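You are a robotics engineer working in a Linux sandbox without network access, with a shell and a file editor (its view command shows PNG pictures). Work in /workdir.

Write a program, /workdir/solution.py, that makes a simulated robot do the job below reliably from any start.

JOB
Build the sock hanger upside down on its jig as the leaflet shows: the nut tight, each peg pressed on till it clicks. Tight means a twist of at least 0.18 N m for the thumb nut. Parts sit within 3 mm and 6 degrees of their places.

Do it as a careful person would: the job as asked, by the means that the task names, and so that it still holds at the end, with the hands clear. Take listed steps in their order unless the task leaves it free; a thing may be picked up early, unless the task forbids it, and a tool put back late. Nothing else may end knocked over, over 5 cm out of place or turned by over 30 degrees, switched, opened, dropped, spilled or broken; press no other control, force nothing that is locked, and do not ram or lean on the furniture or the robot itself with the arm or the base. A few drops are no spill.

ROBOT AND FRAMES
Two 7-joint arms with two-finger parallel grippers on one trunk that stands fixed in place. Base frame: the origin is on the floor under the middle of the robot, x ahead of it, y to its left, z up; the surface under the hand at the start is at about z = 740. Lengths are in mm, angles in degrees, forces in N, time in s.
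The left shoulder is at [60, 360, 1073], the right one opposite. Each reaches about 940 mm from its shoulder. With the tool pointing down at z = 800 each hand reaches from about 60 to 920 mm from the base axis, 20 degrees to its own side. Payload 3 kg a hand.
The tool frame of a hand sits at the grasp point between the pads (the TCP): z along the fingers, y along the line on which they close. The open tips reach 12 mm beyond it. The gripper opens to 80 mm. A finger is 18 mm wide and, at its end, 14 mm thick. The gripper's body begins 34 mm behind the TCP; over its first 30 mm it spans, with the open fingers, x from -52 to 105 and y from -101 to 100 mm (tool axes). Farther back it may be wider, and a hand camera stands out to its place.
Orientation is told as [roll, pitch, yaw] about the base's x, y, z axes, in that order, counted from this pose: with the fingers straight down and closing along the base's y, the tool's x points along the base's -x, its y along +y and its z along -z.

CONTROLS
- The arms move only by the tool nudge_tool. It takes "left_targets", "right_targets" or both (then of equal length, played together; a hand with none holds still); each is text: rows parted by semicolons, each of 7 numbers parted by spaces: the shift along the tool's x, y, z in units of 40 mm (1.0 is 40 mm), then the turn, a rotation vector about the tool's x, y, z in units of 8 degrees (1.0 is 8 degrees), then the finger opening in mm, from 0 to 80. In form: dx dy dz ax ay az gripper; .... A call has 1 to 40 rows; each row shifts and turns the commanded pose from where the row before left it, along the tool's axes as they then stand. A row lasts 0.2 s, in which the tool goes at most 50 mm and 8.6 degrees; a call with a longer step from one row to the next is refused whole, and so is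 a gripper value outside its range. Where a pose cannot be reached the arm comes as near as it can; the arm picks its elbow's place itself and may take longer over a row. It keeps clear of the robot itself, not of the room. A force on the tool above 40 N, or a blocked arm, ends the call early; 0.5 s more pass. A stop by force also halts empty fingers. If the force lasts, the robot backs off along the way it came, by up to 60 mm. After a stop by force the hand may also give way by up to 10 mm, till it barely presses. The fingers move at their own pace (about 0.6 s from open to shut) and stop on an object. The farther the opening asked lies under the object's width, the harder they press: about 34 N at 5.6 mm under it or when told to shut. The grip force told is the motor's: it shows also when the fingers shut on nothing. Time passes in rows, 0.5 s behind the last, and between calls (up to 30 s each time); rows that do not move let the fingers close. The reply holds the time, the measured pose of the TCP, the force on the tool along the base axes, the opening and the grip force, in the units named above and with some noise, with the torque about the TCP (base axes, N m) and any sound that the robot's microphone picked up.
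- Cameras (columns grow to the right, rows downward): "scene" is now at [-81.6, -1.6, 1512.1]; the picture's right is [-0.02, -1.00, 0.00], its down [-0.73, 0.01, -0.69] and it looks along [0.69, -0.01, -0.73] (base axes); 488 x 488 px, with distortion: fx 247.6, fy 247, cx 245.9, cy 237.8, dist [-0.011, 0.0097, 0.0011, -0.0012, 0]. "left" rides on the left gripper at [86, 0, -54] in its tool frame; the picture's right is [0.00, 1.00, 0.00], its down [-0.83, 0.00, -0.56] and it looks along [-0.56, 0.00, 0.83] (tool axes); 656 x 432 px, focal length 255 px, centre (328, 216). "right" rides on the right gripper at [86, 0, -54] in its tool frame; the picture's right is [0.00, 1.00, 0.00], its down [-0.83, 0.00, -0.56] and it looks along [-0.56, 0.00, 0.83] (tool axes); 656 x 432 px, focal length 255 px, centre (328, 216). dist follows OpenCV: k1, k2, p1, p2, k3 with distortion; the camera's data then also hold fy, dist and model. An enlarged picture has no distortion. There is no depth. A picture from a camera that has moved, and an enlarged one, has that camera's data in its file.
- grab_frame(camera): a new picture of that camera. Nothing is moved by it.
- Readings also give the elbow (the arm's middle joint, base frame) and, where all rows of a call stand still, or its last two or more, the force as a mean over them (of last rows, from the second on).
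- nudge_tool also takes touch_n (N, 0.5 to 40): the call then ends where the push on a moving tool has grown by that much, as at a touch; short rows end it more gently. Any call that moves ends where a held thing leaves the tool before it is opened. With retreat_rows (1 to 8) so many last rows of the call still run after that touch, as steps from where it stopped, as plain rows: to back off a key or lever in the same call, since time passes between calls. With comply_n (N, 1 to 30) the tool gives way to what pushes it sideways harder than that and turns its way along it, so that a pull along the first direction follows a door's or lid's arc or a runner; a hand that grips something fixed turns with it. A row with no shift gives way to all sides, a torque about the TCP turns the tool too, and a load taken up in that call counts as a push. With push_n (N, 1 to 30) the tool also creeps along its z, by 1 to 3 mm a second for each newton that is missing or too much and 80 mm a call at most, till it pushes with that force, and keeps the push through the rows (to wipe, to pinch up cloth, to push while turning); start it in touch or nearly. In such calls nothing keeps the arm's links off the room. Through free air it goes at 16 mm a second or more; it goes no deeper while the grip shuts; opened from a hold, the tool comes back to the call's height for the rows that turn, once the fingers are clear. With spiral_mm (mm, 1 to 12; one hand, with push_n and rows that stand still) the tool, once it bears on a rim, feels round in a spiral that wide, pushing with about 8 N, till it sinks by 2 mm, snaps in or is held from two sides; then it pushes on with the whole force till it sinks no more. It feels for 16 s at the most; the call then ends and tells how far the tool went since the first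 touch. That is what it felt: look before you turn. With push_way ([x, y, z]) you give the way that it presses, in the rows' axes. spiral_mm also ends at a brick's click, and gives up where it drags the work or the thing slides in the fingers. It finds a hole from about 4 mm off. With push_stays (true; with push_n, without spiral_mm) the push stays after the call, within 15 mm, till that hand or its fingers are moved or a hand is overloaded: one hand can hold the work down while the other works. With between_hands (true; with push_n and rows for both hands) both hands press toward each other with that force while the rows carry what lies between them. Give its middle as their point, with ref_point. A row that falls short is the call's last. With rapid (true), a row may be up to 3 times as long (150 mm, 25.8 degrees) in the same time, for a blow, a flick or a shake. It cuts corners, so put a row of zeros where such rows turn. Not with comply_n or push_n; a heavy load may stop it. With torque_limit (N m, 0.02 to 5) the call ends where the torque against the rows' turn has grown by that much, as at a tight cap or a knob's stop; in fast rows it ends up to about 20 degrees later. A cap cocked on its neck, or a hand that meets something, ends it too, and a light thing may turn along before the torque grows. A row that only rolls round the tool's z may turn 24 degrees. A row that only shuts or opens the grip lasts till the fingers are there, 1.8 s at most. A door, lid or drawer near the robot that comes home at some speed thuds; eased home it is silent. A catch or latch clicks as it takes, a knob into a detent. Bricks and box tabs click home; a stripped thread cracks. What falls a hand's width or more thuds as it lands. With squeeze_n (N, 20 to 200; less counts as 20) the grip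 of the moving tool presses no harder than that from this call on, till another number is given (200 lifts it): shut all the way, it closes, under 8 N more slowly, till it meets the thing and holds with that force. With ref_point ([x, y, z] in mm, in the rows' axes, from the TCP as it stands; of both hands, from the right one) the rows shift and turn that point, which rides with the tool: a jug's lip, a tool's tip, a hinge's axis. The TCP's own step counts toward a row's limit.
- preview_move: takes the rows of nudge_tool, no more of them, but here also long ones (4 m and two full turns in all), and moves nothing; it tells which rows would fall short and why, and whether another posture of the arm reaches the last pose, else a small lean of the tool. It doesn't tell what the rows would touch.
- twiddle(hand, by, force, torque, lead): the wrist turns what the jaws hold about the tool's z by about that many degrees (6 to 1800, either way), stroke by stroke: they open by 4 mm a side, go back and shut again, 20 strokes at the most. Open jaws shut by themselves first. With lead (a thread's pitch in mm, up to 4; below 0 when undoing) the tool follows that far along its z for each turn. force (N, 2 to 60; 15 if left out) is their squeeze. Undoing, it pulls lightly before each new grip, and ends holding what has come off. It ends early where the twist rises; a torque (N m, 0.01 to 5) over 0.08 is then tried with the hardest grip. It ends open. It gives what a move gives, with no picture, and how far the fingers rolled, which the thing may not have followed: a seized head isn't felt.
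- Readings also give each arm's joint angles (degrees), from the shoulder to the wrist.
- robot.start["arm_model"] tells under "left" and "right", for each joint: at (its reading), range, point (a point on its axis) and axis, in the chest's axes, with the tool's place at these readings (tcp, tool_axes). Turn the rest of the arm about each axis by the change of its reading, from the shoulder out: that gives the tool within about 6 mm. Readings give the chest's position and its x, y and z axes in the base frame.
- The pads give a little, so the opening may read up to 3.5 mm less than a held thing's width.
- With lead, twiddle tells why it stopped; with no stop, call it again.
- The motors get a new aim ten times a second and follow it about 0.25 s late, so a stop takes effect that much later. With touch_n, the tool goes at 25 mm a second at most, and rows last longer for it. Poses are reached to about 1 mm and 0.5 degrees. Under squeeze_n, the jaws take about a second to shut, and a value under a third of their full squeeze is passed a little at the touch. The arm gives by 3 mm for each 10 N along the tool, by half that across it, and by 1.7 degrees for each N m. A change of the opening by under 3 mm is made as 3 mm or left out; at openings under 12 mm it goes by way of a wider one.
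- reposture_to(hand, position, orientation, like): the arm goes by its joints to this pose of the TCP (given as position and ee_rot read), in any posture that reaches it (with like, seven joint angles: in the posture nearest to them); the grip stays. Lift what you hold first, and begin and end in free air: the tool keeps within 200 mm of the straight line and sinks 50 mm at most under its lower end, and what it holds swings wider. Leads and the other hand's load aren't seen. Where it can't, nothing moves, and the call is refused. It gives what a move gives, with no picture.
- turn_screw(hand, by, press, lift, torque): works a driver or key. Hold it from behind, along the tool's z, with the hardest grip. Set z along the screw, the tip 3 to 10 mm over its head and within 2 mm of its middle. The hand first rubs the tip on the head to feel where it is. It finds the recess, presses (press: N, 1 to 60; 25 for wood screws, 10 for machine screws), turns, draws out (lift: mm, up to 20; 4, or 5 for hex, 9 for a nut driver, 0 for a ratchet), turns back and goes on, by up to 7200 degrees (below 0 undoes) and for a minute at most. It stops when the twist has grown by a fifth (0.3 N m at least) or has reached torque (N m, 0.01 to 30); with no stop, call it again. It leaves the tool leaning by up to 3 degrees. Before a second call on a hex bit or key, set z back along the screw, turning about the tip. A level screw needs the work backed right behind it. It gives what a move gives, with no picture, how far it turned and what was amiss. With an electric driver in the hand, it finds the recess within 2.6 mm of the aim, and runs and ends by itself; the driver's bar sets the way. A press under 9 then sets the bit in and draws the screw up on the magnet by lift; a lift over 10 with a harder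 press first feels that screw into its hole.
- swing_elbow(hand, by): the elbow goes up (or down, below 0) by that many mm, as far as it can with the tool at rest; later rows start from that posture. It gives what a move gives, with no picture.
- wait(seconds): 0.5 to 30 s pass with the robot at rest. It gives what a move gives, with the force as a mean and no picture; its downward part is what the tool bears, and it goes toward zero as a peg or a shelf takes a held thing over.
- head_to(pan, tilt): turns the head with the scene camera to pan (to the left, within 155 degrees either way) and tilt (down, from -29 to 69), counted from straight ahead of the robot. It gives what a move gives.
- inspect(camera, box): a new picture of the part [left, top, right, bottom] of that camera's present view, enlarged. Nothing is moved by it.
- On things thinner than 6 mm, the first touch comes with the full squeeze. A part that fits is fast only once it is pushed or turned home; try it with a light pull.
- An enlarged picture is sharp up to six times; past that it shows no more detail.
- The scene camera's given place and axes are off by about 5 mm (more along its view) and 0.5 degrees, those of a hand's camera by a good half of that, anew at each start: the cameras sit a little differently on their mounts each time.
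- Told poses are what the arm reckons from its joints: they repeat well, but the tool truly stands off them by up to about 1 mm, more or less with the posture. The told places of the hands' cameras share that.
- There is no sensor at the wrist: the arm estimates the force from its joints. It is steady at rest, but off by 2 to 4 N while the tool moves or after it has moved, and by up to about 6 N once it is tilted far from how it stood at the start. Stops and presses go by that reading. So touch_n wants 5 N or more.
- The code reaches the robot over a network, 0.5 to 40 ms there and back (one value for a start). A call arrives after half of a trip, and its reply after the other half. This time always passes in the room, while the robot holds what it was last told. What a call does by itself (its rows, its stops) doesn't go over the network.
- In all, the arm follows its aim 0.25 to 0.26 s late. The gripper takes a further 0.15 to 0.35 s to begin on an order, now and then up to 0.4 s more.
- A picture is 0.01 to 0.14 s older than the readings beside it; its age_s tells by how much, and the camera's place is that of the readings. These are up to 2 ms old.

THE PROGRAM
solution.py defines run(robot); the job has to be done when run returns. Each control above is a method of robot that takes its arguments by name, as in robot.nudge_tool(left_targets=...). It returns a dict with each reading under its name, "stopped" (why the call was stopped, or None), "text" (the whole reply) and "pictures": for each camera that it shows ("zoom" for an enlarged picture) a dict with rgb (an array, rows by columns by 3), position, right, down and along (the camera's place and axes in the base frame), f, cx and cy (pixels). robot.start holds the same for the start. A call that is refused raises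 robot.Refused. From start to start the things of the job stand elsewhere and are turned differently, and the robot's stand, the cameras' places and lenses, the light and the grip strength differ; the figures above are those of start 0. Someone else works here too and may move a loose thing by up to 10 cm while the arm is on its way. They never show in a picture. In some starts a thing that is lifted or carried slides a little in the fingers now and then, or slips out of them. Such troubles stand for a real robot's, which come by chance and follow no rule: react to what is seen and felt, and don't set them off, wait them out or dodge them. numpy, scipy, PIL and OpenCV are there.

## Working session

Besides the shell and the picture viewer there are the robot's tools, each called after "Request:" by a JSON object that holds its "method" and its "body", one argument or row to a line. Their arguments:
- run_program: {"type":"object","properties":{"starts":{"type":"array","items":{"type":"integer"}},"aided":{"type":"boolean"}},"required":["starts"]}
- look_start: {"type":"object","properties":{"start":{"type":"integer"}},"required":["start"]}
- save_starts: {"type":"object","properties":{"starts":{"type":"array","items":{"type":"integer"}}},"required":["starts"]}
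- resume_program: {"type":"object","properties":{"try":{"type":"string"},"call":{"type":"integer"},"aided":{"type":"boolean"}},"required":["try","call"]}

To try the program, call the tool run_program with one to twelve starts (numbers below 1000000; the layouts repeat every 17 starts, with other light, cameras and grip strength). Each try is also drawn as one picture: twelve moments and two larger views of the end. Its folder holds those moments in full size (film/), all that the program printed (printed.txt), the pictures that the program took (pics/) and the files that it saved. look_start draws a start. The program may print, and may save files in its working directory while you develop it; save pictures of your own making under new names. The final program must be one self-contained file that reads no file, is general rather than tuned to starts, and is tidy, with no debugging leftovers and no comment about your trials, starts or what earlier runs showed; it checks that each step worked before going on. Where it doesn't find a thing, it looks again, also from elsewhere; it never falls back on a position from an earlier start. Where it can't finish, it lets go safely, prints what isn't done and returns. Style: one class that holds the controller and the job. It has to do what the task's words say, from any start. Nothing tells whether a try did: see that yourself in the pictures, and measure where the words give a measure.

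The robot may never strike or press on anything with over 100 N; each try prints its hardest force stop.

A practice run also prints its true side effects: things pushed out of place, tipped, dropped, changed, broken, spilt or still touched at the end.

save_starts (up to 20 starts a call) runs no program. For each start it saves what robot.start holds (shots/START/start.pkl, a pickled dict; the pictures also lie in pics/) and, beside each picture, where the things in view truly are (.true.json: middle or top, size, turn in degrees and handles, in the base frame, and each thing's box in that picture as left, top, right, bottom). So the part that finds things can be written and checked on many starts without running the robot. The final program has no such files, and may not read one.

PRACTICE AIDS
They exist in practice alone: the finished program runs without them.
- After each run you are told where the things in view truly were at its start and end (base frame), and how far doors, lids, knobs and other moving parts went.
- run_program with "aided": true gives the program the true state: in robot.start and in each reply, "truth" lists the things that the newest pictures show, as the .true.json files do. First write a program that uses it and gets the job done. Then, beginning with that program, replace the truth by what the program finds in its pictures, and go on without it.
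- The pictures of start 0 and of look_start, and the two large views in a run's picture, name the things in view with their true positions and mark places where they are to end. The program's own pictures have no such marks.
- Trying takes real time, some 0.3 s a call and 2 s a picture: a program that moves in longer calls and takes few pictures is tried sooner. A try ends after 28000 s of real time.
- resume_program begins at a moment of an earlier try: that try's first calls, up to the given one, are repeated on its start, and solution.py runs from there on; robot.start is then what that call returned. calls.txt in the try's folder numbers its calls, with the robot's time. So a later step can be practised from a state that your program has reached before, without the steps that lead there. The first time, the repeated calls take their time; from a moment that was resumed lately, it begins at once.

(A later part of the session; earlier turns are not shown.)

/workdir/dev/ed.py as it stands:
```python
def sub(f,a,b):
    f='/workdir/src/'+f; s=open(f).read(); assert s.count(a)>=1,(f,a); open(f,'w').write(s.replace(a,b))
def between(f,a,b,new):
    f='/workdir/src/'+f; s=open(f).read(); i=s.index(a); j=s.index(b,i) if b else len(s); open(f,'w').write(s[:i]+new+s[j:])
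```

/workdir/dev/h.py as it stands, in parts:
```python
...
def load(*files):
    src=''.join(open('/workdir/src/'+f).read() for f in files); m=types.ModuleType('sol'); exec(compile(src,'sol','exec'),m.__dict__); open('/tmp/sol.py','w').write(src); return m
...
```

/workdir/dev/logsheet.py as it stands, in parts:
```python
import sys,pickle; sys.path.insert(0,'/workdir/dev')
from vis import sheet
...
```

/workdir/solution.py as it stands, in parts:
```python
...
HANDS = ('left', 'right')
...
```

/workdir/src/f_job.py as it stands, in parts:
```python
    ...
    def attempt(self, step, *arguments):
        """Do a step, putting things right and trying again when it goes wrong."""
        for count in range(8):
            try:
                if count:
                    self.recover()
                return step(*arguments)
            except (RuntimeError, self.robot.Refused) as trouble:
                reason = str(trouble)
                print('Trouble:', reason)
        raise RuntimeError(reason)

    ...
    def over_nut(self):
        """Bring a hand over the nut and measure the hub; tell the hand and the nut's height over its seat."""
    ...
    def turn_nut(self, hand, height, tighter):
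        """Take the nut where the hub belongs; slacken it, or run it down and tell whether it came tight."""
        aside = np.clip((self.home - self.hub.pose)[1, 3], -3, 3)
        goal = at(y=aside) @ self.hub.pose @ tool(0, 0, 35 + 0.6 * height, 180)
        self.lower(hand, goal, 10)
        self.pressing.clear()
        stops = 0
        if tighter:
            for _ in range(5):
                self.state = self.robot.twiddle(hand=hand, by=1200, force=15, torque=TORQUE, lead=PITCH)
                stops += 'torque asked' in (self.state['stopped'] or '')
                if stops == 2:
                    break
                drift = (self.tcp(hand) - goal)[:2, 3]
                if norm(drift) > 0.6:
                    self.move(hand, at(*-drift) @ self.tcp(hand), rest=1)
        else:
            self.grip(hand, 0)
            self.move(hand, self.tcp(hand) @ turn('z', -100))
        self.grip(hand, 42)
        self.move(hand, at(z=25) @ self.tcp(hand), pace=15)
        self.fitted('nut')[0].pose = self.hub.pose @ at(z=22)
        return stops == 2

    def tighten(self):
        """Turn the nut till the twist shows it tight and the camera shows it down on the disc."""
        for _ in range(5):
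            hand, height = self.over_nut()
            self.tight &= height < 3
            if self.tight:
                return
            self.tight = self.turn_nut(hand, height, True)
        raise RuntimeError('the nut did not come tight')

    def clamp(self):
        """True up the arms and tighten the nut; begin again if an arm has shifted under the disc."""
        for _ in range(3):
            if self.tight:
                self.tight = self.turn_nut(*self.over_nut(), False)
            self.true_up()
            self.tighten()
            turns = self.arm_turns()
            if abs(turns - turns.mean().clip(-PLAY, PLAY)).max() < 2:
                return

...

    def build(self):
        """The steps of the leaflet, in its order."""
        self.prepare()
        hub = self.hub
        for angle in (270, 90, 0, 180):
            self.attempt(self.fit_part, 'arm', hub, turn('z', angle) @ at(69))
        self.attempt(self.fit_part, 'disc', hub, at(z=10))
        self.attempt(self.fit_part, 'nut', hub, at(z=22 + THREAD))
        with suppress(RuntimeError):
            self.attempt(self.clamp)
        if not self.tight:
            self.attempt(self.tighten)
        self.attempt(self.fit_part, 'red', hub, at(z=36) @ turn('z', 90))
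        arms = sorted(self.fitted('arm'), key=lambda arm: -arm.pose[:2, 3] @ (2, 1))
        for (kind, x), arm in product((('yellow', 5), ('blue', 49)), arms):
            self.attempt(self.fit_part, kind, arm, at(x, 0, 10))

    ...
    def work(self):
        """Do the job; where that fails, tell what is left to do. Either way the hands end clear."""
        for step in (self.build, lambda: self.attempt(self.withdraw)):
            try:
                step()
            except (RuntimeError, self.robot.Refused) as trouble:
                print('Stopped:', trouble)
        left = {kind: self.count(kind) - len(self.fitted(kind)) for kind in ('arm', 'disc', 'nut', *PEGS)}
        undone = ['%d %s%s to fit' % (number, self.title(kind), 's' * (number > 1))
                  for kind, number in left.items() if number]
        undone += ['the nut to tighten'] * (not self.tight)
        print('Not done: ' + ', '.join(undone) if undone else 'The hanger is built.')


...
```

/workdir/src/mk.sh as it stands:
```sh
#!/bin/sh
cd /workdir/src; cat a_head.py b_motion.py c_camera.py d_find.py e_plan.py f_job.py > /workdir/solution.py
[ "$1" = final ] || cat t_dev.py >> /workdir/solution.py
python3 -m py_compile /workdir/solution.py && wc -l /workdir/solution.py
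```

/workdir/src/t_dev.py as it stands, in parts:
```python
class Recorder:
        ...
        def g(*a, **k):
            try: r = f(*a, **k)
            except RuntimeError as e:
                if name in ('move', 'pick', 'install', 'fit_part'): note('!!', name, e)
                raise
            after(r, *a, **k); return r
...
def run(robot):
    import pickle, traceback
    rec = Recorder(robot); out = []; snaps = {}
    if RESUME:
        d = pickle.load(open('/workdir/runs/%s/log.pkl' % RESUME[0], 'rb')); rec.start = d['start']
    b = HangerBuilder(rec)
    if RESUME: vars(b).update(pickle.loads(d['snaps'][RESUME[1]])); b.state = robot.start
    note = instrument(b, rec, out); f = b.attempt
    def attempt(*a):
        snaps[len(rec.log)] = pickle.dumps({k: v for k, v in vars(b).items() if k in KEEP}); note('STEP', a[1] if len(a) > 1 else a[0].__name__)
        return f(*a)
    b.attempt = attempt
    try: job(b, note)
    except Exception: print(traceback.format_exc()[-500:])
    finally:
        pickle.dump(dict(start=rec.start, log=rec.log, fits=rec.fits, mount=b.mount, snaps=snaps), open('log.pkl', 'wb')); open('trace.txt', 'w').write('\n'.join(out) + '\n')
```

```bash
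cat > /tmp/e3.py <<'EOF'
import sys; sys.path.insert(0, '/workdir/dev')
from ed import *
F='f_job.py'
sub(F, '''slacken it, or run it down and tell whether it came tight."""''', '''slacken it, or run it down till the twist twice shows it tight."""''')
sub(F, '''        stops = 0
        if tighter:''', '''        self.tight, stops = False, 0
        if tighter:''')
sub(F, "        return stops == 2\n", "        self.tight = stops == 2\n")
sub(F, "self.tight = self.turn_nut(hand, height, True)", "self.turn_nut(hand, height, True)")
sub(F, "self.tight = self.turn_nut(*self.over_nut(), False)", "self.turn_nut(*self.over_nut(), False)")
EOF
python3 /tmp/e3.py; cd /workdir/src; ./mk.sh; cat > t_exp.py <<'EOF'

RESUME = ('035_start15', 249)


def job(b, note):
    b.attempt(b.clamp)
    print(b.tight, [(t['name'][:10], t['centre'], t['yaw']) for t in b.robot.grab_frame(camera=next(iter(set(HANDS) - b.parked)))['truth'] if 'hub' in t['name'] or 'arm' in t['name']])
EOF
cat t_exp.py >> ../solution.py
```

```text
1458 /workdir/solution.py
```

Request:
{"method": "resume_program", "body": {
  "try": "035_start15",
  "call": 249,
  "aided": true
}}

```text
start 15: the program ran to its end; ended at 697 s after 101 calls; force stops 0; side effects: none; picture: runs/036_start15/film.png
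truly, at the start (base frame, mm): hanger arm middle [606.0, 111.0, 749.0], turned -71.0 degrees; hanger arm middle [696.0, 246.0, 749.0], turned -85.0 degrees; hanger arm middle [743.0, 162.0, 749.0], turned -92.0 degrees; hanger arm middle [817.0, 218.0, 749.0], turned -105.0 degrees; clamp disc middle [891.0, 285.0, 746.0], turned -95.0 degrees; yellow hanger peg middle [654.0, -185.0, 779.0], turned -82.0 degrees; blue hanger peg middle [706.0, -238.0, 779.0], turned -82.0 degrees; yellow hanger peg middle [666.0, -274.0, 779.0], turned -82.0 degrees; blue hanger peg middle [698.0, -179.0, 779.0], turned -82.0 degrees; yellow hanger peg middle [714.0, -297.0, 779.0], turned -82.0 degrees; blue hanger peg middle [658.0, -214.0, 779.0], turned -82.0 degrees; yellow hanger peg middle [702.0, -208.0, 779.0], turned -82.0 degrees; blue hanger peg middle [670.0, -303.0, 779.0], turned -82.0 degrees; thumb nut middle [884.0, 136.0, 746.0], turned -67.0 degrees; red hanger peg middle [662.0, -244.0, 779.0], turned -82.0 degrees; peg board middle [684.0, -241.0, 749.0], turned -82.0 degrees
truly, at the end (base frame, mm): hanger arm middle [776.0, -90.0, 825.0], turned -89.0 degrees; hanger arm middle [844.0, -19.0, 825.0], turned 2.0 degrees; hanger arm middle [706.0, -22.0, 825.0], turned -179.0 degrees; hanger arm middle [772.0, 48.0, 825.0], turned 92.0 degrees; clamp disc middle [775.0, -21.0, 832.0], turned -128.0 degrees; yellow hanger peg middle [654.0, -185.0, 779.0], turned -82.0 degrees; blue hanger peg middle [706.0, -238.0, 779.0], turned -82.0 degrees; yellow hanger peg middle [666.0, -274.0, 779.0], turned -82.0 degrees; blue hanger peg middle [698.0, -179.0, 779.0], turned -82.0 degrees; yellow hanger peg middle [714.0, -297.0, 779.0], turned -82.0 degrees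; blue hanger peg middle [658.0, -214.0, 779.0], turned -82.0 degrees; yellow hanger peg middle [702.0, -208.0, 779.0], turned -82.0 degrees; blue hanger peg middle [670.0, -303.0, 779.0], turned -82.0 degrees; thumb nut middle [775.0, -21.0, 844.0], turned -97.0 degrees; red hanger peg middle [662.0, -244.0, 779.0], turned -82.0 degrees; hanger hub middle [775.0, -21.0, 806.0], turned -88.0 degrees
True [('hanger arm', [776.0, -90.0, 825.0], -89.0), ('hanger arm', [844.0, -19.0, 825.0], 2.0), ('hanger arm', [706.0, -22.0, 825.0], -179.0), ('hanger arm', [772.0, 48.0, 825.0], 92.0), ('hanger hub', [775.0, -21.0, 806.0], -88.0)]
```

```bash
cd /workdir/runs; grep -E "ASIDE|CENTRE|!!" 036_start15/trace.txt | cut -c1-120; cd /workdir/dev; python3 - <<'EOF'
import pickle
d=pickle.load(open('/workdir/runs/036_start15/log.pkl','rb'))
for i,(n,kw,r) in enumerate(d['log']):
    if n=='twiddle':
        h=kw['hand']; p=d['log'][i-1][2]
        print(i, p[h+'_position'], '->', r[h+'_position'], r[h+'_ee_rot'], r[h+'_grip_width'], (r['stopped'] or '')[:40], r['text'][-150:].replace('\n',' | ') if r['stopped'] else '')
EOF
cd /workdir/src; ./mk.sh; sed -i "s/('035_start15', 249)/('035_start26', 193)/" t_exp.py; cat t_exp.py >> ../solution.py
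```

```text
[8] ASIDE yYXx [ 1.4  0.6  0.3 -2.3] hub -2.8 -0.9 true [0.0]
[19] CENTRE arm  -90.0 .
[28] ASIDE yYXx [-2.2  0.6  0.3 -2.2] hub -1.3 -1.2 true [-1.0]
[43] CENTRE arm  90.0 .
[52] ASIDE yYXx [-2.2 -1.9  0.2 -2.4] hub -2.5 -2.0 true [0.0]
[63] CENTRE arm  0.0 .
[72] ASIDE yYXx [-2.1 -1.8 -1.2 -2.2] hub -0.9 -0.9 true [0.0]
[100] ASIDE yYXx [0.8 2.5 1.8 1.4] hub -0.5 0.2 true [2.0]
80 [774.1, -19.1, 853.9] -> [773.7, -18.8, 850.5] [0.6, 0.2, -91.3] 45.6  
81 [773.7, -18.8, 850.5] -> [773.4, -20.9, 848.4] [0.0, -0.2, -81.7] 45.6  
83 [773.4, -19.0, 848.2] -> [773.9, -19.5, 847.7] [0.0, 0.1, 11.3] 45.2 the twist at the wrist rose to the torqu  1.0, 0.0], [0.0, 0.0, 1.0]] | head pan, tilt: [0.5, 33.8] | fingers rolled: 293.0 | strokes: 4 | stopped: the twist at the wrist rose to the torque asked for
84 [773.9, -19.5, 847.7] -> [773.8, -19.5, 847.7] [-0.1, 0.1, -35.0] 45.4 the twist at the wrist rose to the torqu , 1.0, 0.0], [0.0, 0.0, 1.0]] | head pan, tilt: [0.5, 33.8] | fingers rolled: 42.0 | strokes: 2 | stopped: the twist at the wrist rose to the torque asked for
1458 /workdir/solution.py
```

Request:
{"method": "resume_program", "body": {
  "try": "035_start26",
  "call": 193,
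  "aided": true
}}

```text
start 26: the program ran to its end; ended at 522 s after 42 calls; force stops 0; side effects: none; picture: runs/037_start26/film.png
truly, at the start (base frame, mm): hanger arm middle [600.0, 192.0, 749.0], turned -97.0 degrees; hanger arm middle [662.0, 140.0, 749.0], turned -81.0 degrees; hanger arm middle [736.0, 207.0, 749.0], turned -100.0 degrees; hanger arm middle [794.0, 291.0, 749.0], turned -103.0 degrees; clamp disc middle [927.0, 295.0, 746.0], turned -119.0 degrees; yellow hanger peg middle [674.0, -240.0, 779.0], turned -118.0 degrees; blue hanger peg middle [684.0, -313.0, 779.0], turned -118.0 degrees; yellow hanger peg middle [631.0, -319.0, 779.0], turned -118.0 degrees; blue hanger peg middle [712.0, -260.0, 779.0], turned -118.0 degrees; yellow hanger peg middle [656.0, -366.0, 779.0], turned -118.0 degrees; blue hanger peg middle [659.0, -266.0, 779.0], turned -118.0 degrees; yellow hanger peg middle [698.0, -287.0, 779.0], turned -118.0 degrees; blue hanger peg middle [617.0, -346.0, 779.0], turned -118.0 degrees; thumb nut middle [833.0, 92.0, 746.0], turned -60.0 degrees; red hanger peg middle [645.0, -293.0, 779.0], turned -118.0 degrees
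truly, at the end (base frame, mm): hanger arm middle [844.0, -19.0, 825.0], turned 2.0 degrees; hanger arm middle [777.0, -90.0, 825.0], turned -88.0 degrees; hanger arm middle [706.0, -23.0, 825.0], turned -178.0 degrees; hanger arm middle [772.0, 48.0, 825.0], turned 93.0 degrees; clamp disc middle [774.0, -20.0, 832.0], turned -152.0 degrees; yellow hanger peg middle [674.0, -240.0, 779.0], turned -118.0 degrees; blue hanger peg middle [684.0, -313.0, 779.0], turned -118.0 degrees; yellow hanger peg middle [631.0, -319.0, 779.0], turned -118.0 degrees; blue hanger peg middle [712.0, -260.0, 779.0], turned -118.0 degrees; yellow hanger peg middle [656.0, -366.0, 779.0], turned -118.0 degrees; blue hanger peg middle [659.0, -266.0, 779.0], turned -118.0 degrees; yellow hanger peg middle [698.0, -287.0, 779.0], turned -118.0 degrees; blue hanger peg middle [617.0, -346.0, 779.0], turned -118.0 degrees; thumb nut middle [775.0, -21.0, 844.0], turned -92.0 degrees; red hanger peg middle [645.0, -293.0, 779.0], turned -118.0 degrees; hanger hub middle [775.0, -21.0, 806.0], turned -88.0 degrees
True [('hanger arm', [844.0, -19.0, 825.0], 2.0), ('hanger arm', [777.0, -90.0, 825.0], -88.0), ('hanger arm', [706.0, -23.0, 825.0], -178.0), ('hanger arm', [772.0, 48.0, 825.0], 93.0), ('hanger hub', [775.0, -21.0, 806.0], -88.0)]
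```

```bash
cd /workdir/runs; for r in 035_*; do awk -v r=$r '/STEP/{s=$3} /  move/{m=$5 $6 $7} /!! (move|pick|install)/{ if ($1!=last) print r, s, $0, m; last=$1}' $r/trace.txt; done | grep -v "fell short" | cut -c5-130
cat > /tmp/e4.py <<'EOF'
import sys; sys.path.insert(0, '/workdir/dev')
from ed import *
F='f_job.py'
sub(F, '''        """Do the job; where that fails, tell what is left to do. Either way the hands end clear."""''', '''        """Do the job and tell what is left to do; whatever goes wrong, the hands let go and end clear."""''')
sub(F, '''                step()
            except (RuntimeError, self.robot.Refused) as trouble:''', '''                step()
            except Exception as trouble:''')
EOF
python3 /tmp/e4.py; cd /workdir/src; python3 - <<'EOF'
s=open('t_dev.py').read()
if 'def build' not in s:
    s=s.replace("    b.attempt = attempt\n","""    b.attempt = attempt; g = b.build
    def build():
        try: g()
        except Exception as e:
            if not isinstance(e, RuntimeError): print(traceback.format_exc()[-500:])
            raise
    b.build = build
""")
    open('t_dev.py','w').write(s)
EOF
./mk.sh; cp ../solution.py ../dev/sol_038.py
```

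```text
start11 blue [390] !! move the blue peg slipped out of the fingers [710.8,-409.0,983.5]
start14 arm [59] !! pick the arm is not where it was seen [756.8,278.7,799.3]
start14 blue [525] !! move the right arm was stopped: stopped in row 1 (right hand): the force on the tool passed its limit at
start15 arm [31] !! pick the arm is not where it was seen [598.4,130.8,799.1]
start18 arm [29] !! pick the arm is not where it was seen [619.9,240.4,800.5]
start18 blue [568] !! pick the blue peg is not where it was seen [604.0,-363.7,847.5]
start6 arm [30] !! pick the arm is not where it was seen [628.2,223.5,799.8]
start7 blue [459] !! move the blue peg slipped out of the fingers [736.3,-342.4,818.0]
start7 blue [474] !! move the blue peg slipped out of the fingers [746.5,-284.1,983.5]
1464 /workdir/solution.py
```

Request:
{"method": "run_program", "body": {
  "starts": [34,19,21,22,30,103,109,116,117,128,129,135],
  "aided": true
}}

```text
start 34: the program ran to its end; ended at 997 s after 552 calls; force stops 1, the hardest at 40 N; side effects: none; picture: runs/038_start34/film.png
truly, at the start (base frame, mm): hanger arm middle [607.0, 252.0, 749.0], turned -80.0 degrees; hanger arm middle [699.0, 127.0, 749.0], turned -76.0 degrees; hanger arm middle [746.0, 264.0, 749.0], turned -90.0 degrees; hanger arm middle [803.0, 126.0, 749.0], turned -82.0 degrees; clamp disc middle [881.0, 286.0, 746.0], turned -101.0 degrees; yellow hanger peg middle [765.0, -262.0, 779.0], turned -117.0 degrees; blue hanger peg middle [777.0, -335.0, 779.0], turned -117.0 degrees; yellow hanger peg middle [725.0, -342.0, 779.0], turned -117.0 degrees; blue hanger peg middle [805.0, -282.0, 779.0], turned -117.0 degrees; yellow hanger peg middle [750.0, -388.0, 779.0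], turned -117.0 degrees; blue hanger peg middle [752.0, -288.0, 779.0], turned -117.0 degrees; yellow hanger peg middle [791.0, -308.0, 779.0], turned -117.0 degrees; blue hanger peg middle [711.0, -369.0, 779.0], turned -117.0 degrees; thumb nut middle [895.0, 130.0, 746.0], turned -77.0 degrees; red hanger peg middle [738.0, -315.0, 779.0], turned -117.0 degrees; hanger hub middle [775.0, -20.0, 806.0], turned -90.0 degrees
truly, at the end (base frame, mm): hanger arm middle [774.0, -88.0, 825.0], turned -90.0 degrees; hanger arm middle [844.0, -19.0, 825.0], turned 0.0 degrees; hanger arm middle [775.0, 50.0, 825.0], turned 91.0 degrees; hanger arm middle [706.0, -18.0, 825.0], turned 179.0 degrees; clamp disc middle [775.0, -20.0, 832.0], turned -130.0 degrees; yellow hanger peg middle [701.0, -18.0, 855.0], turned 179.0 degrees; blue hanger peg middle [774.0, 99.0, 855.0], turned -90.0 degrees; yellow hanger peg middle [849.0, -19.0, 855.0], turned 1.0 degrees; blue hanger peg middle [657.0, -17.0, 855.0], turned 179.0 degrees; yellow hanger peg middle [774.0, -93.0, 855.0], turned -89.0 degrees; blue hanger peg middle [774.0, -137.0, 855.0], turned -90.0 degrees; yellow hanger peg middle [775.0, 55.0, 855.0], turned 90.0 degrees; blue hanger peg middle [893.0, -19.0, 855.0], turned -179.0 degrees; thumb nut middle [775.0, -19.0, 844.0], turned -105.0 degrees; red hanger peg middle [775.0, -19.0, 881.0], turned -98.0 degrees
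The hanger is built.

start 19: the program ran to its end; ended at 979 s after 535 calls; force stops 0; side effects: none; picture: runs/038_start19/film.png
truly, at the start (base frame, mm): hanger arm middle [629.0, 241.0, 749.0], turned -95.0 degrees; hanger arm middle [688.0, 176.0, 749.0], turned -75.0 degrees; hanger arm middle [740.0, 248.0, 749.0], turned -85.0 degrees; hanger arm middle [828.0, 224.0, 749.0], turned -91.0 degrees; clamp disc middle [818.0, 332.0, 746.0], turned -99.0 degrees; yellow hanger peg middle [650.0, -229.0, 779.0], turned -65.0 degrees; blue hanger peg middle [716.0, -265.0, 779.0], turned -65.0 degrees; yellow hanger peg middle [689.0, -311.0, 779.0], turned -65.0 degrees; blue hanger peg middle [690.0, -211.0, 779.0], turned -65.0 degrees; yellow hanger peg middle [742.0, -319.0, 779.0], turned -65.0 degrees; blue hanger peg middle [663.0, -257.0, 779.0], turned -65.0 degrees; yellow hanger peg middle [703.0, -238.0, 779.0], turned -65.0 degrees; blue hanger peg middle [702.0, -338.0, 779.0], turned -65.0 degrees; thumb nut middle [841.0, 118.0, 746.0], turned -110.0 degrees; red hanger peg middle [676.0, -284.0, 779.0], turned -65.0 degrees; hanger hub middle [775.0, -20.0, 806.0], turned -90.0 degrees
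truly, at the end (base frame, mm): hanger arm middle [774.0, -89.0, 825.0], turned -90.0 degrees; hanger arm middle [706.0, -18.0, 825.0], turned 178.0 degrees; hanger arm middle [844.0, -22.0, 825.0], turned -2.0 degrees; hanger arm middle [775.0, 50.0, 825.0], turned 90.0 degrees; clamp disc middle [774.0, -19.0, 832.0], turned -128.0 degrees; yellow hanger peg middle [774.0, -94.0, 855.0], turned 90.0 degrees; blue hanger peg middle [774.0, 99.0, 855.0], turned -90.0 degrees; yellow hanger peg middle [849.0, -22.0, 855.0], turned 178.0 degrees; blue hanger peg middle [657.0, -17.0, 855.0], turned 178.0 degrees; yellow hanger peg middle [775.0, 55.0, 855.0], turned 90.0 degrees; blue hanger peg middle [773.0, -138.0, 855.0], turned -90.0 degrees; yellow hanger peg middle [701.0, -18.0, 855.0], turned 179.0 degrees; blue hanger peg middle [892.0, -24.0, 855.0], turned 178.0 degrees; thumb nut middle [775.0, -19.0, 844.0], turned -64.0 degrees; red hanger peg middle [775.0, -19.0, 881.0], turned 89.0 degrees; peg board middle [695.0, -274.0, 749.0], turned -68.0 degrees
Trouble: the left arm fell short of a pose
The hanger is built.

start 21: the program ran to its end; ended at 899 s after 514 calls; force stops 0; side effects: none; picture: runs/038_start21/film.png
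truly, at the start (base frame, mm): hanger arm middle [591.0, 186.0, 749.0], turned -80.0 degrees; hanger arm middle [669.0, 144.0, 749.0], turned -109.0 degrees; hanger arm middle [744.0, 221.0, 749.0], turned -95.0 degrees; hanger arm middle [827.0, 179.0, 749.0], turned -95.0 degrees; clamp disc middle [938.0, 282.0, 746.0], turned -58.0 degrees; yellow hanger peg middle [685.0, -258.0, 779.0], turned -95.0 degrees; blue hanger peg middle [724.0, -322.0, 779.0], turned -95.0 degrees; yellow hanger peg middle [678.0, -348.0, 779.0], turned -95.0 degrees; blue hanger peg middle [729.0, -262.0, 779.0], turned -95.0 degrees; yellow hanger peg middle [719.0, -382.0, 779.0], turned -95.0 degrees; blue hanger peg middle [683.0, -288.0, 779.0], turned -95.0 degrees; yellow hanger peg middle [727.0, -292.0, 779.0], turned -95.0 degrees; blue hanger peg middle [675.0, -378.0, 779.0], turned -95.0 degrees; thumb nut middle [882.0, 117.0, 746.0], turned -69.0 degrees; red hanger peg middle [680.0, -318.0, 779.0], turned -95.0 degrees; hanger hub middle [775.0, -20.0, 806.0], turned -90.0 degrees
truly, at the end (base frame, mm): hanger arm middle [774.0, -91.0, 825.0], turned -90.0 degrees; hanger arm middle [705.0, -21.0, 825.0], turned -180.0 degrees; hanger arm middle [775.0, 48.0, 825.0], turned 90.0 degrees; hanger arm middle [844.0, -21.0, 825.0], turned 0.0 degrees; clamp disc middle [775.0, -21.0, 832.0], turned -57.0 degrees; yellow hanger peg middle [700.0, -21.0, 855.0], turned -180.0 degrees; blue hanger peg middle [775.0, 97.0, 855.0], turned -91.0 degrees; yellow hanger peg middle [849.0, -21.0, 855.0], turned -179.0 degrees; blue hanger peg middle [656.0, -21.0, 855.0], turned -179.0 degrees; yellow hanger peg middle [775.0, 53.0, 855.0], turned 87.0 degrees; blue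 hanger peg middle [774.0, -140.0, 855.0], turned -89.0 degrees; yellow hanger peg middle [774.0, -96.0, 855.0], turned -90.0 degrees; blue hanger peg middle [892.0, -21.0, 855.0], turned -179.0 degrees; thumb nut middle [775.0, -21.0, 844.0], turned -112.0 degrees; red hanger peg middle [775.0, -21.0, 881.0], turned -89.0 degrees; peg board middle [703.0, -320.0, 749.0], turned -95.0 degrees
The hanger is built.

start 22: the program ran to its end; ended at 917 s after 518 calls; force stops 0; side effects: none; picture: runs/038_start22/film.png
truly, at the start (base frame, mm): hanger arm middle [645.0, 235.0, 749.0], turned -108.0 degrees; hanger arm middle [713.0, 285.0, 749.0], turned -92.0 degrees; hanger arm middle [764.0, 236.0, 749.0], turned -96.0 degrees; hanger arm middle [816.0, 168.0, 749.0], turned -89.0 degrees; clamp disc middle [886.0, 267.0, 746.0], turned -96.0 degrees; yellow hanger peg middle [770.0, -261.0, 779.0], turned -93.0 degrees; blue hanger peg middle [811.0, -324.0, 779.0], turned -93.0 degrees; yellow hanger peg middle [765.0, -351.0, 779.0], turned -93.0 degrees; blue hanger peg middle [814.0, -264.0, 779.0], turned -93.0 degrees; yellow hanger peg middle [807.0, -383.0, 779.0], turned -93.0 degrees; blue hanger peg middle [768.0, -291.0, 779.0], turned -93.0 degrees; yellow hanger peg middle [812.0, -294.0, 779.0], turned -93.0 degrees; blue hanger peg middle [763.0, -381.0, 779.0], turned -93.0 degrees; thumb nut middle [912.0, 130.0, 746.0], turned -112.0 degrees; red hanger peg middle [767.0, -321.0, 779.0], turned -93.0 degrees; hanger hub middle [775.0, -20.0, 806.0], turned -90.0 degrees
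truly, at the end (base frame, mm): hanger arm middle [774.0, -90.0, 825.0], turned -90.0 degrees; hanger arm middle [775.0, 48.0, 825.0], turned 90.0 degrees; hanger arm middle [844.0, -21.0, 825.0], turned 1.0 degrees; hanger arm middle [705.0, -20.0, 825.0], turned 178.0 degrees; clamp disc middle [774.0, -20.0, 832.0], turned -113.0 degrees; yellow hanger peg middle [775.0, 53.0, 855.0], turned 88.0 degrees; blue hanger peg middle [775.0, 97.0, 855.0], turned -91.0 degrees; yellow hanger peg middle [849.0, -21.0, 855.0], turned 1.0 degrees; blue hanger peg middle [656.0, -18.0, 855.0], turned 178.0 degrees; yellow hanger peg middle [700.0, -20.0, 855.0], turned 178.0 degrees; blue hanger peg middle [774.0, -139.0, 855.0], turned -89.0 degrees; yellow hanger peg middle [774.0, -95.0, 855.0], turned -90.0 degrees; thumb nut middle [775.0, -21.0, 844.0], turned -129.0 degrees; red hanger peg middle [775.0, -21.0, 881.0], turned -92.0 degrees
Trouble: the nut slipped out of the fingers
The hanger is built.

start 30: the program ran to its end; ended at 922 s after 522 calls; force stops 0; side effects: none; picture: runs/038_start30/film.png
truly, at the start (base frame, mm): hanger arm middle [645.0, 238.0, 749.0], turned -102.0 degrees; hanger arm middle [699.0, 213.0, 749.0], turned -96.0 degrees; hanger arm middle [753.0, 147.0, 749.0], turned -106.0 degrees; hanger arm middle [821.0, 160.0, 749.0], turned -94.0 degrees; clamp disc middle [837.0, 295.0, 746.0], turned -54.0 degrees; yellow hanger peg middle [702.0, -198.0, 779.0], turned -94.0 degrees; blue hanger peg middle [743.0, -261.0, 779.0], turned -94.0 degrees; yellow hanger peg middle [697.0, -288.0, 779.0], turned -94.0 degrees; blue hanger peg middle [746.0, -201.0, 779.0], turned -94.0 degrees; yellow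 hanger peg middle [739.0, -321.0, 779.0], turned -94.0 degrees; blue hanger peg middle [700.0, -228.0, 779.0], turned -94.0 degrees; yellow hanger peg middle [744.0, -231.0, 779.0], turned -94.0 degrees; blue hanger peg middle [695.0, -318.0, 779.0], turned -94.0 degrees; thumb nut middle [879.0, 76.0, 746.0], turned -101.0 degrees; red hanger peg middle [699.0, -258.0, 779.0], turned -94.0 degrees; peg board middle [721.0, -259.0, 749.0], turned -94.0 degrees
truly, at the end (base frame, mm): hanger arm middle [774.0, -88.0, 825.0], turned -90.0 degrees; hanger arm middle [775.0, 50.0, 825.0], turned 90.0 degrees; hanger arm middle [705.0, -19.0, 825.0], turned 180.0 degrees; hanger arm middle [843.0, -20.0, 825.0], turned 0.0 degrees; clamp disc middle [774.0, -20.0, 832.0], turned -89.0 degrees; yellow hanger peg middle [774.0, -93.0, 855.0], turned -89.0 degrees; blue hanger peg middle [775.0, 99.0, 855.0], turned -92.0 degrees; yellow hanger peg middle [848.0, -20.0, 855.0], turned 0.0 degrees; blue hanger peg middle [775.0, -137.0, 855.0], turned -89.0 degrees; yellow hanger peg middle [775.0, 55.0, 855.0], turned 88.0 degrees; blue hanger peg middle [656.0, -19.0, 855.0], turned 180.0 degrees; yellow hanger peg middle [700.0, -19.0, 855.0], turned -180.0 degrees; blue hanger peg middle [892.0, -20.0, 855.0], turned 180.0 degrees; thumb nut middle [775.0, -20.0, 844.0], turned -148.0 degrees; red hanger peg middle [775.0, -20.0, 881.0], turned -90.0 degrees
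The hanger is built.

start 103: the program ran to its end; ended at 950 s after 536 calls; force stops 1, the hardest at 40 N; side effects: none; picture: runs/038_start103/film.png
truly, at the start (base frame, mm): hanger arm middle [622.0, 240.0, 749.0], turned -107.0 degrees; hanger arm middle [711.0, 266.0, 749.0], turned -88.0 degrees; hanger arm middle [754.0, 263.0, 749.0], turned -83.0 degrees; hanger arm middle [830.0, 133.0, 749.0], turned -74.0 degrees; clamp disc middle [882.0, 269.0, 746.0], turned -79.0 degrees; yellow hanger peg middle [670.0, -248.0, 779.0], turned -118.0 degrees; blue hanger peg middle [681.0, -322.0, 779.0], turned -118.0 degrees; yellow hanger peg middle [628.0, -328.0, 779.0], turned -118.0 degrees; blue hanger peg middle [709.0, -269.0, 779.0], turned -118.0 degrees; yellow hanger peg middle [653.0, -375.0, 779.0], turned -118.0 degrees; blue hanger peg middle [656.0, -275.0, 779.0], turned -118.0 degrees; yellow hanger peg middle [695.0, -295.0, 779.0], turned -118.0 degrees; blue hanger peg middle [614.0, -354.0, 779.0], turned -118.0 degrees; thumb nut middle [903.0, 158.0, 746.0], turned -105.0 degrees; red hanger peg middle [642.0, -301.0, 779.0], turned -118.0 degrees; peg board middle [661.0, -311.0, 749.0], turned -118.0 degrees
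truly, at the end (base frame, mm): hanger arm middle [775.0, -89.0, 825.0], turned -90.0 degrees; hanger arm middle [845.0, -22.0, 825.0], turned -1.0 degrees; hanger arm middle [776.0, 49.0, 825.0], turned 90.0 degrees; hanger arm middle [706.0, -20.0, 825.0], turned 179.0 degrees; clamp disc middle [775.0, -21.0, 832.0], turned -107.0 degrees; yellow hanger peg middle [776.0, 53.0, 855.0], turned 90.0 degrees; blue hanger peg middle [775.0, -138.0, 855.0], turned -90.0 degrees; yellow hanger peg middle [850.0, -22.0, 855.0], turned -1.0 degrees; blue hanger peg middle [776.0, 98.0, 855.0], turned 89.0 degrees; yellow hanger peg middle [775.0, -94.0, 855.0], turned -90.0 degrees; blue hanger peg middle [657.0, -19.0, 855.0], turned 179.0 degrees; yellow hanger peg middle [701.0, -20.0, 855.0], turned 179.0 degrees; thumb nut middle [775.0, -21.0, 844.0], turned 161.0 degrees; red hanger peg middle [775.0, -21.0, 881.0], turned -89.0 degrees; peg board middle [661.0, -311.0, 749.0], turned -118.0 degrees
The hanger is built.

start 109: the program ran to its end; ended at 1040 s after 573 calls; force stops 0; side effects: none; picture: runs/038_start109/film.png
truly, at the start (base frame, mm): hanger arm middle [621.0, 212.0, 749.0], turned -60.0 degrees; hanger arm middle [699.0, 127.0, 749.0], turned -101.0 degrees; hanger arm middle [744.0, 179.0, 749.0], turned -91.0 degrees; hanger arm middle [815.0, 247.0, 749.0], turned -71.0 degrees; clamp disc middle [915.0, 260.0, 746.0], turned -64.0 degrees; yellow hanger peg middle [703.0, -276.0, 779.0], turned -99.0 degrees; blue hanger peg middle [736.0, -343.0, 779.0], turned -99.0 degrees; yellow hanger peg middle [688.0, -365.0, 779.0], turned -99.0 degrees; blue hanger peg middle [746.0, -284.0, 779.0], turned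 -99.0 degrees; yellow hanger peg middle [727.0, -402.0, 779.0], turned -99.0 degrees; blue hanger peg middle [698.0, -306.0, 779.0], turned -99.0 degrees; yellow hanger peg middle [741.0, -313.0, 779.0], turned -99.0 degrees; blue hanger peg middle [683.0, -395.0, 779.0], turned -99.0 degrees; thumb nut middle [848.0, 98.0, 746.0], turned -89.0 degrees; red hanger peg middle [693.0, -336.0, 779.0], turned -99.0 degrees; hanger hub middle [775.0, -20.0, 806.0], turned -90.0 degrees
truly, at the end (base frame, mm): hanger arm middle [774.0, -89.0, 825.0], turned -90.0 degrees; hanger arm middle [705.0, -18.0, 825.0], turned 178.0 degrees; hanger arm middle [844.0, -21.0, 825.0], turned -1.0 degrees; hanger arm middle [776.0, 49.0, 825.0], turned 89.0 degrees; clamp disc middle [775.0, -20.0, 832.0], turned -94.0 degrees; yellow hanger peg middle [700.0, -18.0, 855.0], turned 178.0 degrees; blue hanger peg middle [776.0, 98.0, 855.0], turned -92.0 degrees; yellow hanger peg middle [849.0, -21.0, 855.0], turned 180.0 degrees; blue hanger peg middle [656.0, -17.0, 855.0], turned 178.0 degrees; yellow hanger peg middle [774.0, -94.0, 855.0], turned -90.0 degrees; blue hanger peg middle [774.0, -138.0, 855.0], turned -90.0 degrees; yellow hanger peg middle [776.0, 54.0, 855.0], turned 89.0 degrees; thumb nut middle [775.0, -20.0, 844.0], turned -144.0 degrees; red hanger peg middle [775.0, -20.0, 881.0], turned -92.0 degrees; peg board middle [716.0, -339.0, 749.0], turned -100.0 degrees
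Trouble: the arm is not where it was seen
The hanger is built.

start 116: the program ran to its end; ended at 984 s after 549 calls; force stops 0; side effects: none; picture: runs/038_start116/film.png
truly, at the start (base frame, mm): hanger arm middle [599.0, 230.0, 749.0], turned -89.0 degrees; hanger arm middle [703.0, 181.0, 749.0], turned -75.0 degrees; hanger arm middle [759.0, 256.0, 749.0], turned -89.0 degrees; hanger arm middle [823.0, 205.0, 749.0], turned -91.0 degrees; clamp disc middle [877.0, 279.0, 746.0], turned -87.0 degrees; yellow hanger peg middle [794.0, -284.0, 779.0], turned -67.0 degrees; blue hanger peg middle [858.0, -322.0, 779.0], turned -67.0 degrees; yellow hanger peg middle [829.0, -367.0, 779.0], turned -67.0 degrees; blue hanger peg middle [834.0, -266.0, 779.0], turned -67.0 degrees; yellow hanger peg middle [881.0, -377.0, 779.0], turned -67.0 degrees; blue hanger peg middle [806.0, -311.0, 779.0], turned -67.0 degrees; yellow hanger peg middle [846.0, -294.0, 779.0], turned -67.0 degrees; blue hanger peg middle [841.0, -394.0, 779.0], turned -67.0 degrees; thumb nut middle [901.0, 176.0, 746.0], turned -112.0 degrees; red hanger peg middle [817.0, -339.0, 779.0], turned -67.0 degrees; hanger hub middle [775.0, -20.0, 806.0], turned -90.0 degrees
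truly, at the end (base frame, mm): hanger arm middle [775.0, -91.0, 825.0], turned -89.0 degrees; hanger arm middle [706.0, -21.0, 825.0], turned 180.0 degrees; hanger arm middle [774.0, 48.0, 825.0], turned 90.0 degrees; hanger arm middle [844.0, -21.0, 825.0], turned 0.0 degrees; clamp disc middle [774.0, -21.0, 832.0], turned -118.0 degrees; yellow hanger peg middle [701.0, -21.0, 855.0], turned -179.0 degrees; blue hanger peg middle [657.0, -20.0, 856.0], turned -1.0 degrees; yellow hanger peg middle [849.0, -21.0, 855.0], turned 1.0 degrees; blue hanger peg middle [892.0, -21.0, 855.0], turned 1.0 degrees; yellow hanger peg middle [775.0, -96.0, 856.0], turned 93.0 degrees; blue hanger peg middle [775.0, -140.0, 855.0], turned 89.0 degrees; yellow hanger peg middle [774.0, 53.0, 855.0], turned 90.0 degrees; blue hanger peg middle [774.0, 96.0, 855.0], turned 91.0 degrees; thumb nut middle [775.0, -21.0, 844.0], turned -147.0 degrees; red hanger peg middle [775.0, -21.0, 881.0], turned -88.0 degrees
Trouble: the yellow peg slipped out of the fingers
Trouble: the blue peg slipped out of the fingers
The hanger is built.

start 117: the program ran to its end; ended at 910 s after 511 calls; force stops 0; side effects: none; picture: runs/038_start117/film.png
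truly, at the start (base frame, mm): hanger arm middle [606.0, 111.0, 749.0], turned -71.0 degrees; hanger arm middle [696.0, 246.0, 749.0], turned -85.0 degrees; hanger arm middle [743.0, 162.0, 749.0], turned -92.0 degrees; hanger arm middle [817.0, 218.0, 749.0], turned -105.0 degrees; clamp disc middle [891.0, 285.0, 746.0], turned -95.0 degrees; yellow hanger peg middle [654.0, -185.0, 779.0], turned -82.0 degrees; blue hanger peg middle [706.0, -238.0, 779.0], turned -82.0 degrees; yellow hanger peg middle [666.0, -274.0, 779.0], turned -82.0 degrees; blue hanger peg middle [698.0, -179.0, 779.0], turned -82.0 degrees; yellow hanger peg middle [714.0, -297.0, 779.0], turned -82.0 degrees; blue hanger peg middle [658.0, -214.0, 779.0], turned -82.0 degrees; yellow hanger peg middle [702.0, -208.0, 779.0], turned -82.0 degrees; blue hanger peg middle [670.0, -303.0, 779.0], turned -82.0 degrees; thumb nut middle [884.0, 136.0, 746.0], turned -67.0 degrees; red hanger peg middle [662.0, -244.0, 779.0], turned -82.0 degrees; peg board middle [684.0, -241.0, 749.0], turned -82.0 degrees
truly, at the end (base frame, mm): hanger arm middle [774.0, -90.0, 825.0], turned -91.0 degrees; hanger arm middle [844.0, -23.0, 825.0], turned -1.0 degrees; hanger arm middle [706.0, -20.0, 825.0], turned 180.0 degrees; hanger arm middle [774.0, 47.0, 825.0], turned 91.0 degrees; clamp disc middle [775.0, -21.0, 832.0], turned -128.0 degrees; yellow hanger peg middle [774.0, -95.0, 855.0], turned -89.0 degrees; blue hanger peg middle [773.0, 96.0, 855.0], turned -88.0 degrees; yellow hanger peg middle [848.0, -23.0, 855.0], turned -1.0 degrees; blue hanger peg middle [657.0, -20.0, 855.0], turned -180.0 degrees; yellow hanger peg middle [701.0, -20.0, 855.0], turned 180.0 degrees; blue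 hanger peg middle [773.0, -139.0, 855.0], turned -91.0 degrees; yellow hanger peg middle [774.0, 52.0, 855.0], turned 91.0 degrees; blue hanger peg middle [892.0, -23.0, 855.0], turned -179.0 degrees; thumb nut middle [775.0, -21.0, 844.0], turned -106.0 degrees; red hanger peg middle [775.0, -21.0, 881.0], turned 89.0 degrees; peg board middle [683.0, -242.0, 749.0], turned -82.0 degrees
The hanger is built.

start 128: the program ran to its end; ended at 1008 s after 554 calls; force stops 0; side effects: none; picture: runs/038_start128/film.png
truly, at the start (base frame, mm): hanger arm middle [600.0, 192.0, 749.0], turned -97.0 degrees; hanger arm middle [662.0, 140.0, 749.0], turned -81.0 degrees; hanger arm middle [736.0, 208.0, 749.0], turned -100.0 degrees; hanger arm middle [794.0, 291.0, 749.0], turned -103.0 degrees; clamp disc middle [927.0, 295.0, 746.0], turned -119.0 degrees; yellow hanger peg middle [674.0, -240.0, 779.0], turned -118.0 degrees; blue hanger peg middle [684.0, -313.0, 779.0], turned -118.0 degrees; yellow hanger peg middle [631.0, -319.0, 779.0], turned -118.0 degrees; blue hanger peg middle [712.0, -260.0, 779.0], turned -118.0 degrees; yellow hanger peg middle [656.0, -366.0, 779.0], turned -118.0 degrees; blue hanger peg middle [660.0, -266.0, 779.0], turned -118.0 degrees; yellow hanger peg middle [698.0, -287.0, 779.0], turned -118.0 degrees; blue hanger peg middle [617.0, -346.0, 779.0], turned -118.0 degrees; thumb nut middle [833.0, 92.0, 746.0], turned -60.0 degrees; red hanger peg middle [645.0, -293.0, 779.0], turned -118.0 degrees; peg board middle [665.0, -303.0, 749.0], turned -118.0 degrees
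truly, at the end (base frame, mm): hanger arm middle [844.0, -21.0, 825.0], turned 0.0 degrees; hanger arm middle [775.0, -89.0, 825.0], turned -89.0 degrees; hanger arm middle [705.0, -19.0, 825.0], turned 180.0 degrees; hanger arm middle [774.0, 49.0, 825.0], turned 91.0 degrees; clamp disc middle [775.0, -20.0, 832.0], turned -148.0 degrees; yellow hanger peg middle [774.0, 54.0, 855.0], turned 91.0 degrees; blue hanger peg middle [776.0, -138.0, 855.0], turned -88.0 degrees; yellow hanger peg middle [849.0, -21.0, 855.0], turned -1.0 degrees; blue hanger peg middle [774.0, 98.0, 855.0], turned 90.0 degrees; yellow hanger peg middle [776.0, -94.0, 855.0], turned -87.0 degrees; blue hanger peg middle [656.0, -19.0, 855.0], turned 180.0 degrees; yellow hanger peg middle [700.0, -19.0, 856.0], turned 179.0 degrees; thumb nut middle [775.0, -20.0, 844.0], turned -26.0 degrees; red hanger peg middle [775.0, -20.0, 881.0], turned -91.0 degrees; peg board middle [665.0, -303.0, 749.0], turned -118.0 degrees
The hanger is built.

start 129: the program ran to its end; ended at 1061 s after 591 calls; force stops 0; side effects: none; picture: runs/038_start129/film.png
truly, at the start (base frame, mm): hanger arm middle [638.0, 189.0, 749.0], turned -108.0 degrees; hanger arm middle [699.0, 267.0, 749.0], turned -83.0 degrees; hanger arm middle [741.0, 249.0, 749.0], turned -93.0 degrees; hanger arm middle [807.0, 248.0, 749.0], turned -107.0 degrees; clamp disc middle [910.0, 281.0, 746.0], turned -77.0 degrees; yellow hanger peg middle [789.0, -269.0, 779.0], turned -89.0 degrees; blue hanger peg middle [834.0, -328.0, 779.0], turned -89.0 degrees; yellow hanger peg middle [791.0, -359.0, 779.0], turned -89.0 degrees; blue hanger peg middle [833.0, -268.0, 779.0], turned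 -89.0 degrees; yellow hanger peg middle [836.0, -388.0, 779.0], turned -89.0 degrees; blue hanger peg middle [789.0, -299.0, 779.0], turned -89.0 degrees; yellow hanger peg middle [833.0, -298.0, 779.0], turned -89.0 degrees; blue hanger peg middle [792.0, -389.0, 779.0], turned -89.0 degrees; thumb nut middle [811.0, 136.0, 746.0], turned -67.0 degrees; red hanger peg middle [790.0, -329.0, 779.0], turned -89.0 degrees; hanger hub middle [775.0, -20.0, 806.0], turned -90.0 degrees
truly, at the end (base frame, mm): hanger arm middle [774.0, -90.0, 825.0], turned -90.0 degrees; hanger arm middle [844.0, -21.0, 825.0], turned 0.0 degrees; hanger arm middle [706.0, -19.0, 825.0], turned 179.0 degrees; hanger arm middle [774.0, 48.0, 825.0], turned 91.0 degrees; clamp disc middle [774.0, -21.0, 832.0], turned -106.0 degrees; yellow hanger peg middle [701.0, -19.0, 855.0], turned 179.0 degrees; blue hanger peg middle [773.0, 97.0, 855.0], turned -91.0 degrees; yellow hanger peg middle [849.0, -21.0, 855.0], turned -1.0 degrees; blue hanger peg middle [657.0, -18.0, 855.0], turned 179.0 degrees; yellow hanger peg middle [774.0, 53.0, 855.0], turned 92.0 degrees; blue hanger peg middle [774.0, -139.0, 855.0], turned 90.0 degrees; yellow hanger peg middle [774.0, -95.0, 855.0], turned 91.0 degrees; blue hanger peg middle [892.0, -21.0, 855.0], turned -180.0 degrees; thumb nut middle [775.0, -20.0, 844.0], turned -43.0 degrees; red hanger peg middle [775.0, -20.0, 881.0], turned -89.0 degrees
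Trouble: the yellow peg slipped out of the fingers
The hanger is built.

start 135: the program ran to its end; ended at 950 s after 514 calls; force stops 0; side effects: none; picture: runs/038_start135/film.png
truly, at the start (base frame, mm): hanger arm middle [639.0, 142.0, 749.0], turned -62.0 degrees; hanger arm middle [709.0, 244.0, 749.0], turned -99.0 degrees; hanger arm middle [769.0, 232.0, 749.0], turned -90.0 degrees; hanger arm middle [822.0, 235.0, 749.0], turned -93.0 degrees; clamp disc middle [936.0, 257.0, 746.0], turned -95.0 degrees; yellow hanger peg middle [717.0, -252.0, 779.0], turned -104.0 degrees; blue hanger peg middle [745.0, -321.0, 779.0], turned -104.0 degrees; yellow hanger peg middle [695.0, -340.0, 779.0], turned -104.0 degrees; blue hanger peg middle [760.0, -263.0, 779.0], turned -104.0 degrees; yellow hanger peg middle [731.0, -379.0, 779.0], turned -104.0 degrees; blue hanger peg middle [710.0, -281.0, 779.0], turned -104.0 degrees; yellow hanger peg middle [753.0, -292.0, 779.0], turned -104.0 degrees; blue hanger peg middle [688.0, -369.0, 779.0], turned -104.0 degrees; thumb nut middle [870.0, 190.0, 746.0], turned -111.0 degrees; red hanger peg middle [703.0, -310.0, 779.0], turned -104.0 degrees; hanger hub middle [775.0, -20.0, 806.0], turned -90.0 degrees
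truly, at the end (base frame, mm): hanger arm middle [774.0, -90.0, 825.0], turned -90.0 degrees; hanger arm middle [775.0, 48.0, 825.0], turned 90.0 degrees; hanger arm middle [844.0, -21.0, 825.0], turned 0.0 degrees; hanger arm middle [706.0, -20.0, 825.0], turned -180.0 degrees; clamp disc middle [775.0, -20.0, 832.0], turned -124.0 degrees; yellow hanger peg middle [774.0, -95.0, 856.0], turned -90.0 degrees; blue hanger peg middle [775.0, 97.0, 855.0], turned -90.0 degrees; yellow hanger peg middle [775.0, 53.0, 855.0], turned 89.0 degrees; blue hanger peg middle [657.0, -20.0, 855.0], turned -180.0 degrees; yellow hanger peg middle [849.0, -21.0, 855.0], turned -179.0 degrees; blue hanger peg middle [775.0, -139.0, 855.0], turned -90.0 degrees; yellow hanger peg middle [701.0, -20.0, 855.0], turned 179.0 degrees; thumb nut middle [775.0, -21.0, 844.0], turned -170.0 degrees; red hanger peg middle [775.0, -21.0, 881.0], turned -91.0 degrees; peg board middle [724.0, -316.0, 749.0], turned -104.0 degrees
The hanger is built.
```

```bash
cd /workdir/runs; for r in 038_*; do awk -v r=$r '/STEP/{s=$3} /  move/{m=$5 $6 $7} /!! (move|pick|install)/{ if ($1!=last) print r, s, $0, m; last=$1}' $r/trace.txt; done | cut -c5-130; grep -H ASIDE 038_*/trace.txt | sed 's/trace.txt://; s/038_start//; s/ASIDE yYXx//' | cut -c1-90; grep -c "press False" 038_*/trace.txt | grep -v ":0"; cd /workdir/dev; python3 - <<'EOF'
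import pickle
for s in (34,103):
    d=pickle.load(open('/workdir/runs/038_start%d/log.pkl'%s,'rb'))
    for i,(n,kw,r) in enumerate(d['log']):
        if isinstance(r,dict) and 'limit' in (r.get('stopped') or ''):
            h='left' if 'left_targets' in kw else 'right'
            print(s,i+1,{k:v for k,v in kw.items() if 'targets' not in k}, r[h+'_position'], r[h+'_force'], r.get('heard'), r['stopped'][:110], '| before', d['log'][i-1][2][h+'_force'])
EOF
```

```text
start109 arm [60] !! pick the arm is not where it was seen [806.8,266.9,798.4]
start116 yellow [294] !! move the yellow peg slipped out of the fingers [792.8,-284.8,990.3]
start116 blue [457] !! move the blue peg slipped out of the fingers [804.5,-311.5,983.0]
start129 yellow [309] !! move the yellow peg slipped out of the fingers [787.7,-268.6,821.6]
start19 nut [167] !! move the left arm fell short of a pose [840.8,118.2,773.1]
start22 nut [161] !! move the nut slipped out of the fingers [912.6,128.0,770.7]
103/[205]  [-1.4 -1.7 -2.  -1.4] hub 0.1 0.6 true [0.0]
103/[236]  [0.9 1.  0.2 0.1] hub -1.7 1.9 true [2.0]
109/[242]  [-1.7 -2.  -1.5 -1.7] hub -0.1 1.1 true [0.0]
109/[276]  [ 0.9  0.2  0.5 -0.4] hub -0.7 0.4 true [1.0]
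116/[183]  [-2.  -1.4 -2.1 -1.2] hub 1.2 1.1 true [0.0]
116/[215]  [0.9 1.4 1.3 0.9] hub 0.1 1.3 true [1.0]
117/[184]  [-1.9 -1.  -1.5 -1.5] hub -0.5 0.0 true [0.0]
117/[215]  [0.6 2.3 0.9 1.4] hub -0.1 0.3 true [1.0]
128/[226]  [-1.2 -1.  -2.7 -0.7] hub 2.0 -2.4 true [0.0]
128/[257]  [2.8 2.4 1.5 2.1] hub 0.1 -0.1 true [2.0]
129/[194]  [-1.7 -1.5 -1.5 -0.8] hub 1.7 -0.5 true [-1.0]
129/[225]  [0.5 1.4 0.6 0.5] hub -0.7 0.3 true [0.0]
135/[181]  [-1.5 -1.5 -2.  -0.9] hub 1.5 -2.0 true [-1.0]
135/[216]  [1.2 1.1 1.1 1. ] hub 0.7 -0.4 true [1.0]
19/[208]  [-1.4 -1.2 -1.8 -1.4] hub 1.1 0.8 true [0.0]
19/[238]  [-1.5 -0.3 -2.5 -2.4] hub 0.2 -0.7 true [-1.0]
21/[189]  [-1.7 -1.9 -1.6 -1.8] hub 0.5 -2.1 true [0.0]
21/[221]  [-1.4 -1.  -0.9 -1.2] hub 0.3 -0.5 true [-1.0]
22/[196]  [-1.4 -1.7 -0.9 -2.2] hub -1.4 0.9 true [0.0]
22/[229]  [ 0.8  0.4  1.8 -0.8] hub 0.7 -1.8 true [1.0]
30/[197]  [-1.9 -2.  -0.9 -1.4] hub -0.4 0.4 true [0.0]
30/[229]  [ 0.3 -0.2  0.   0.3] hub -0.5 -0.0 true [0.0]
34/[193]  [-1.5 -0.8 -1.7 -0.7] hub 0.3 0.6 true [-1.0]
34/[225]  [0.8 2.  1.4 0.4] hub -0.1 -1.4 true [1.0]
34 513 {'touch_n': 30} [773.1, -137.2, 877.6] [-1.8, 0.6, 3.3] snap stopped in row 2 (right hand): the force on the tool passed its limit at 40 N (the readings are from after the | before [-3.0, 2.5, 25.4]
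103 361 {'touch_n': 30} [774.5, -96.8, 882.4] [1.7, -1.3, 4.6] snap stopped in row 2 (right hand): the force on the tool passed its limit at 40 N (the readings are from after the | before [1.4, -1.6, 23.8]
```

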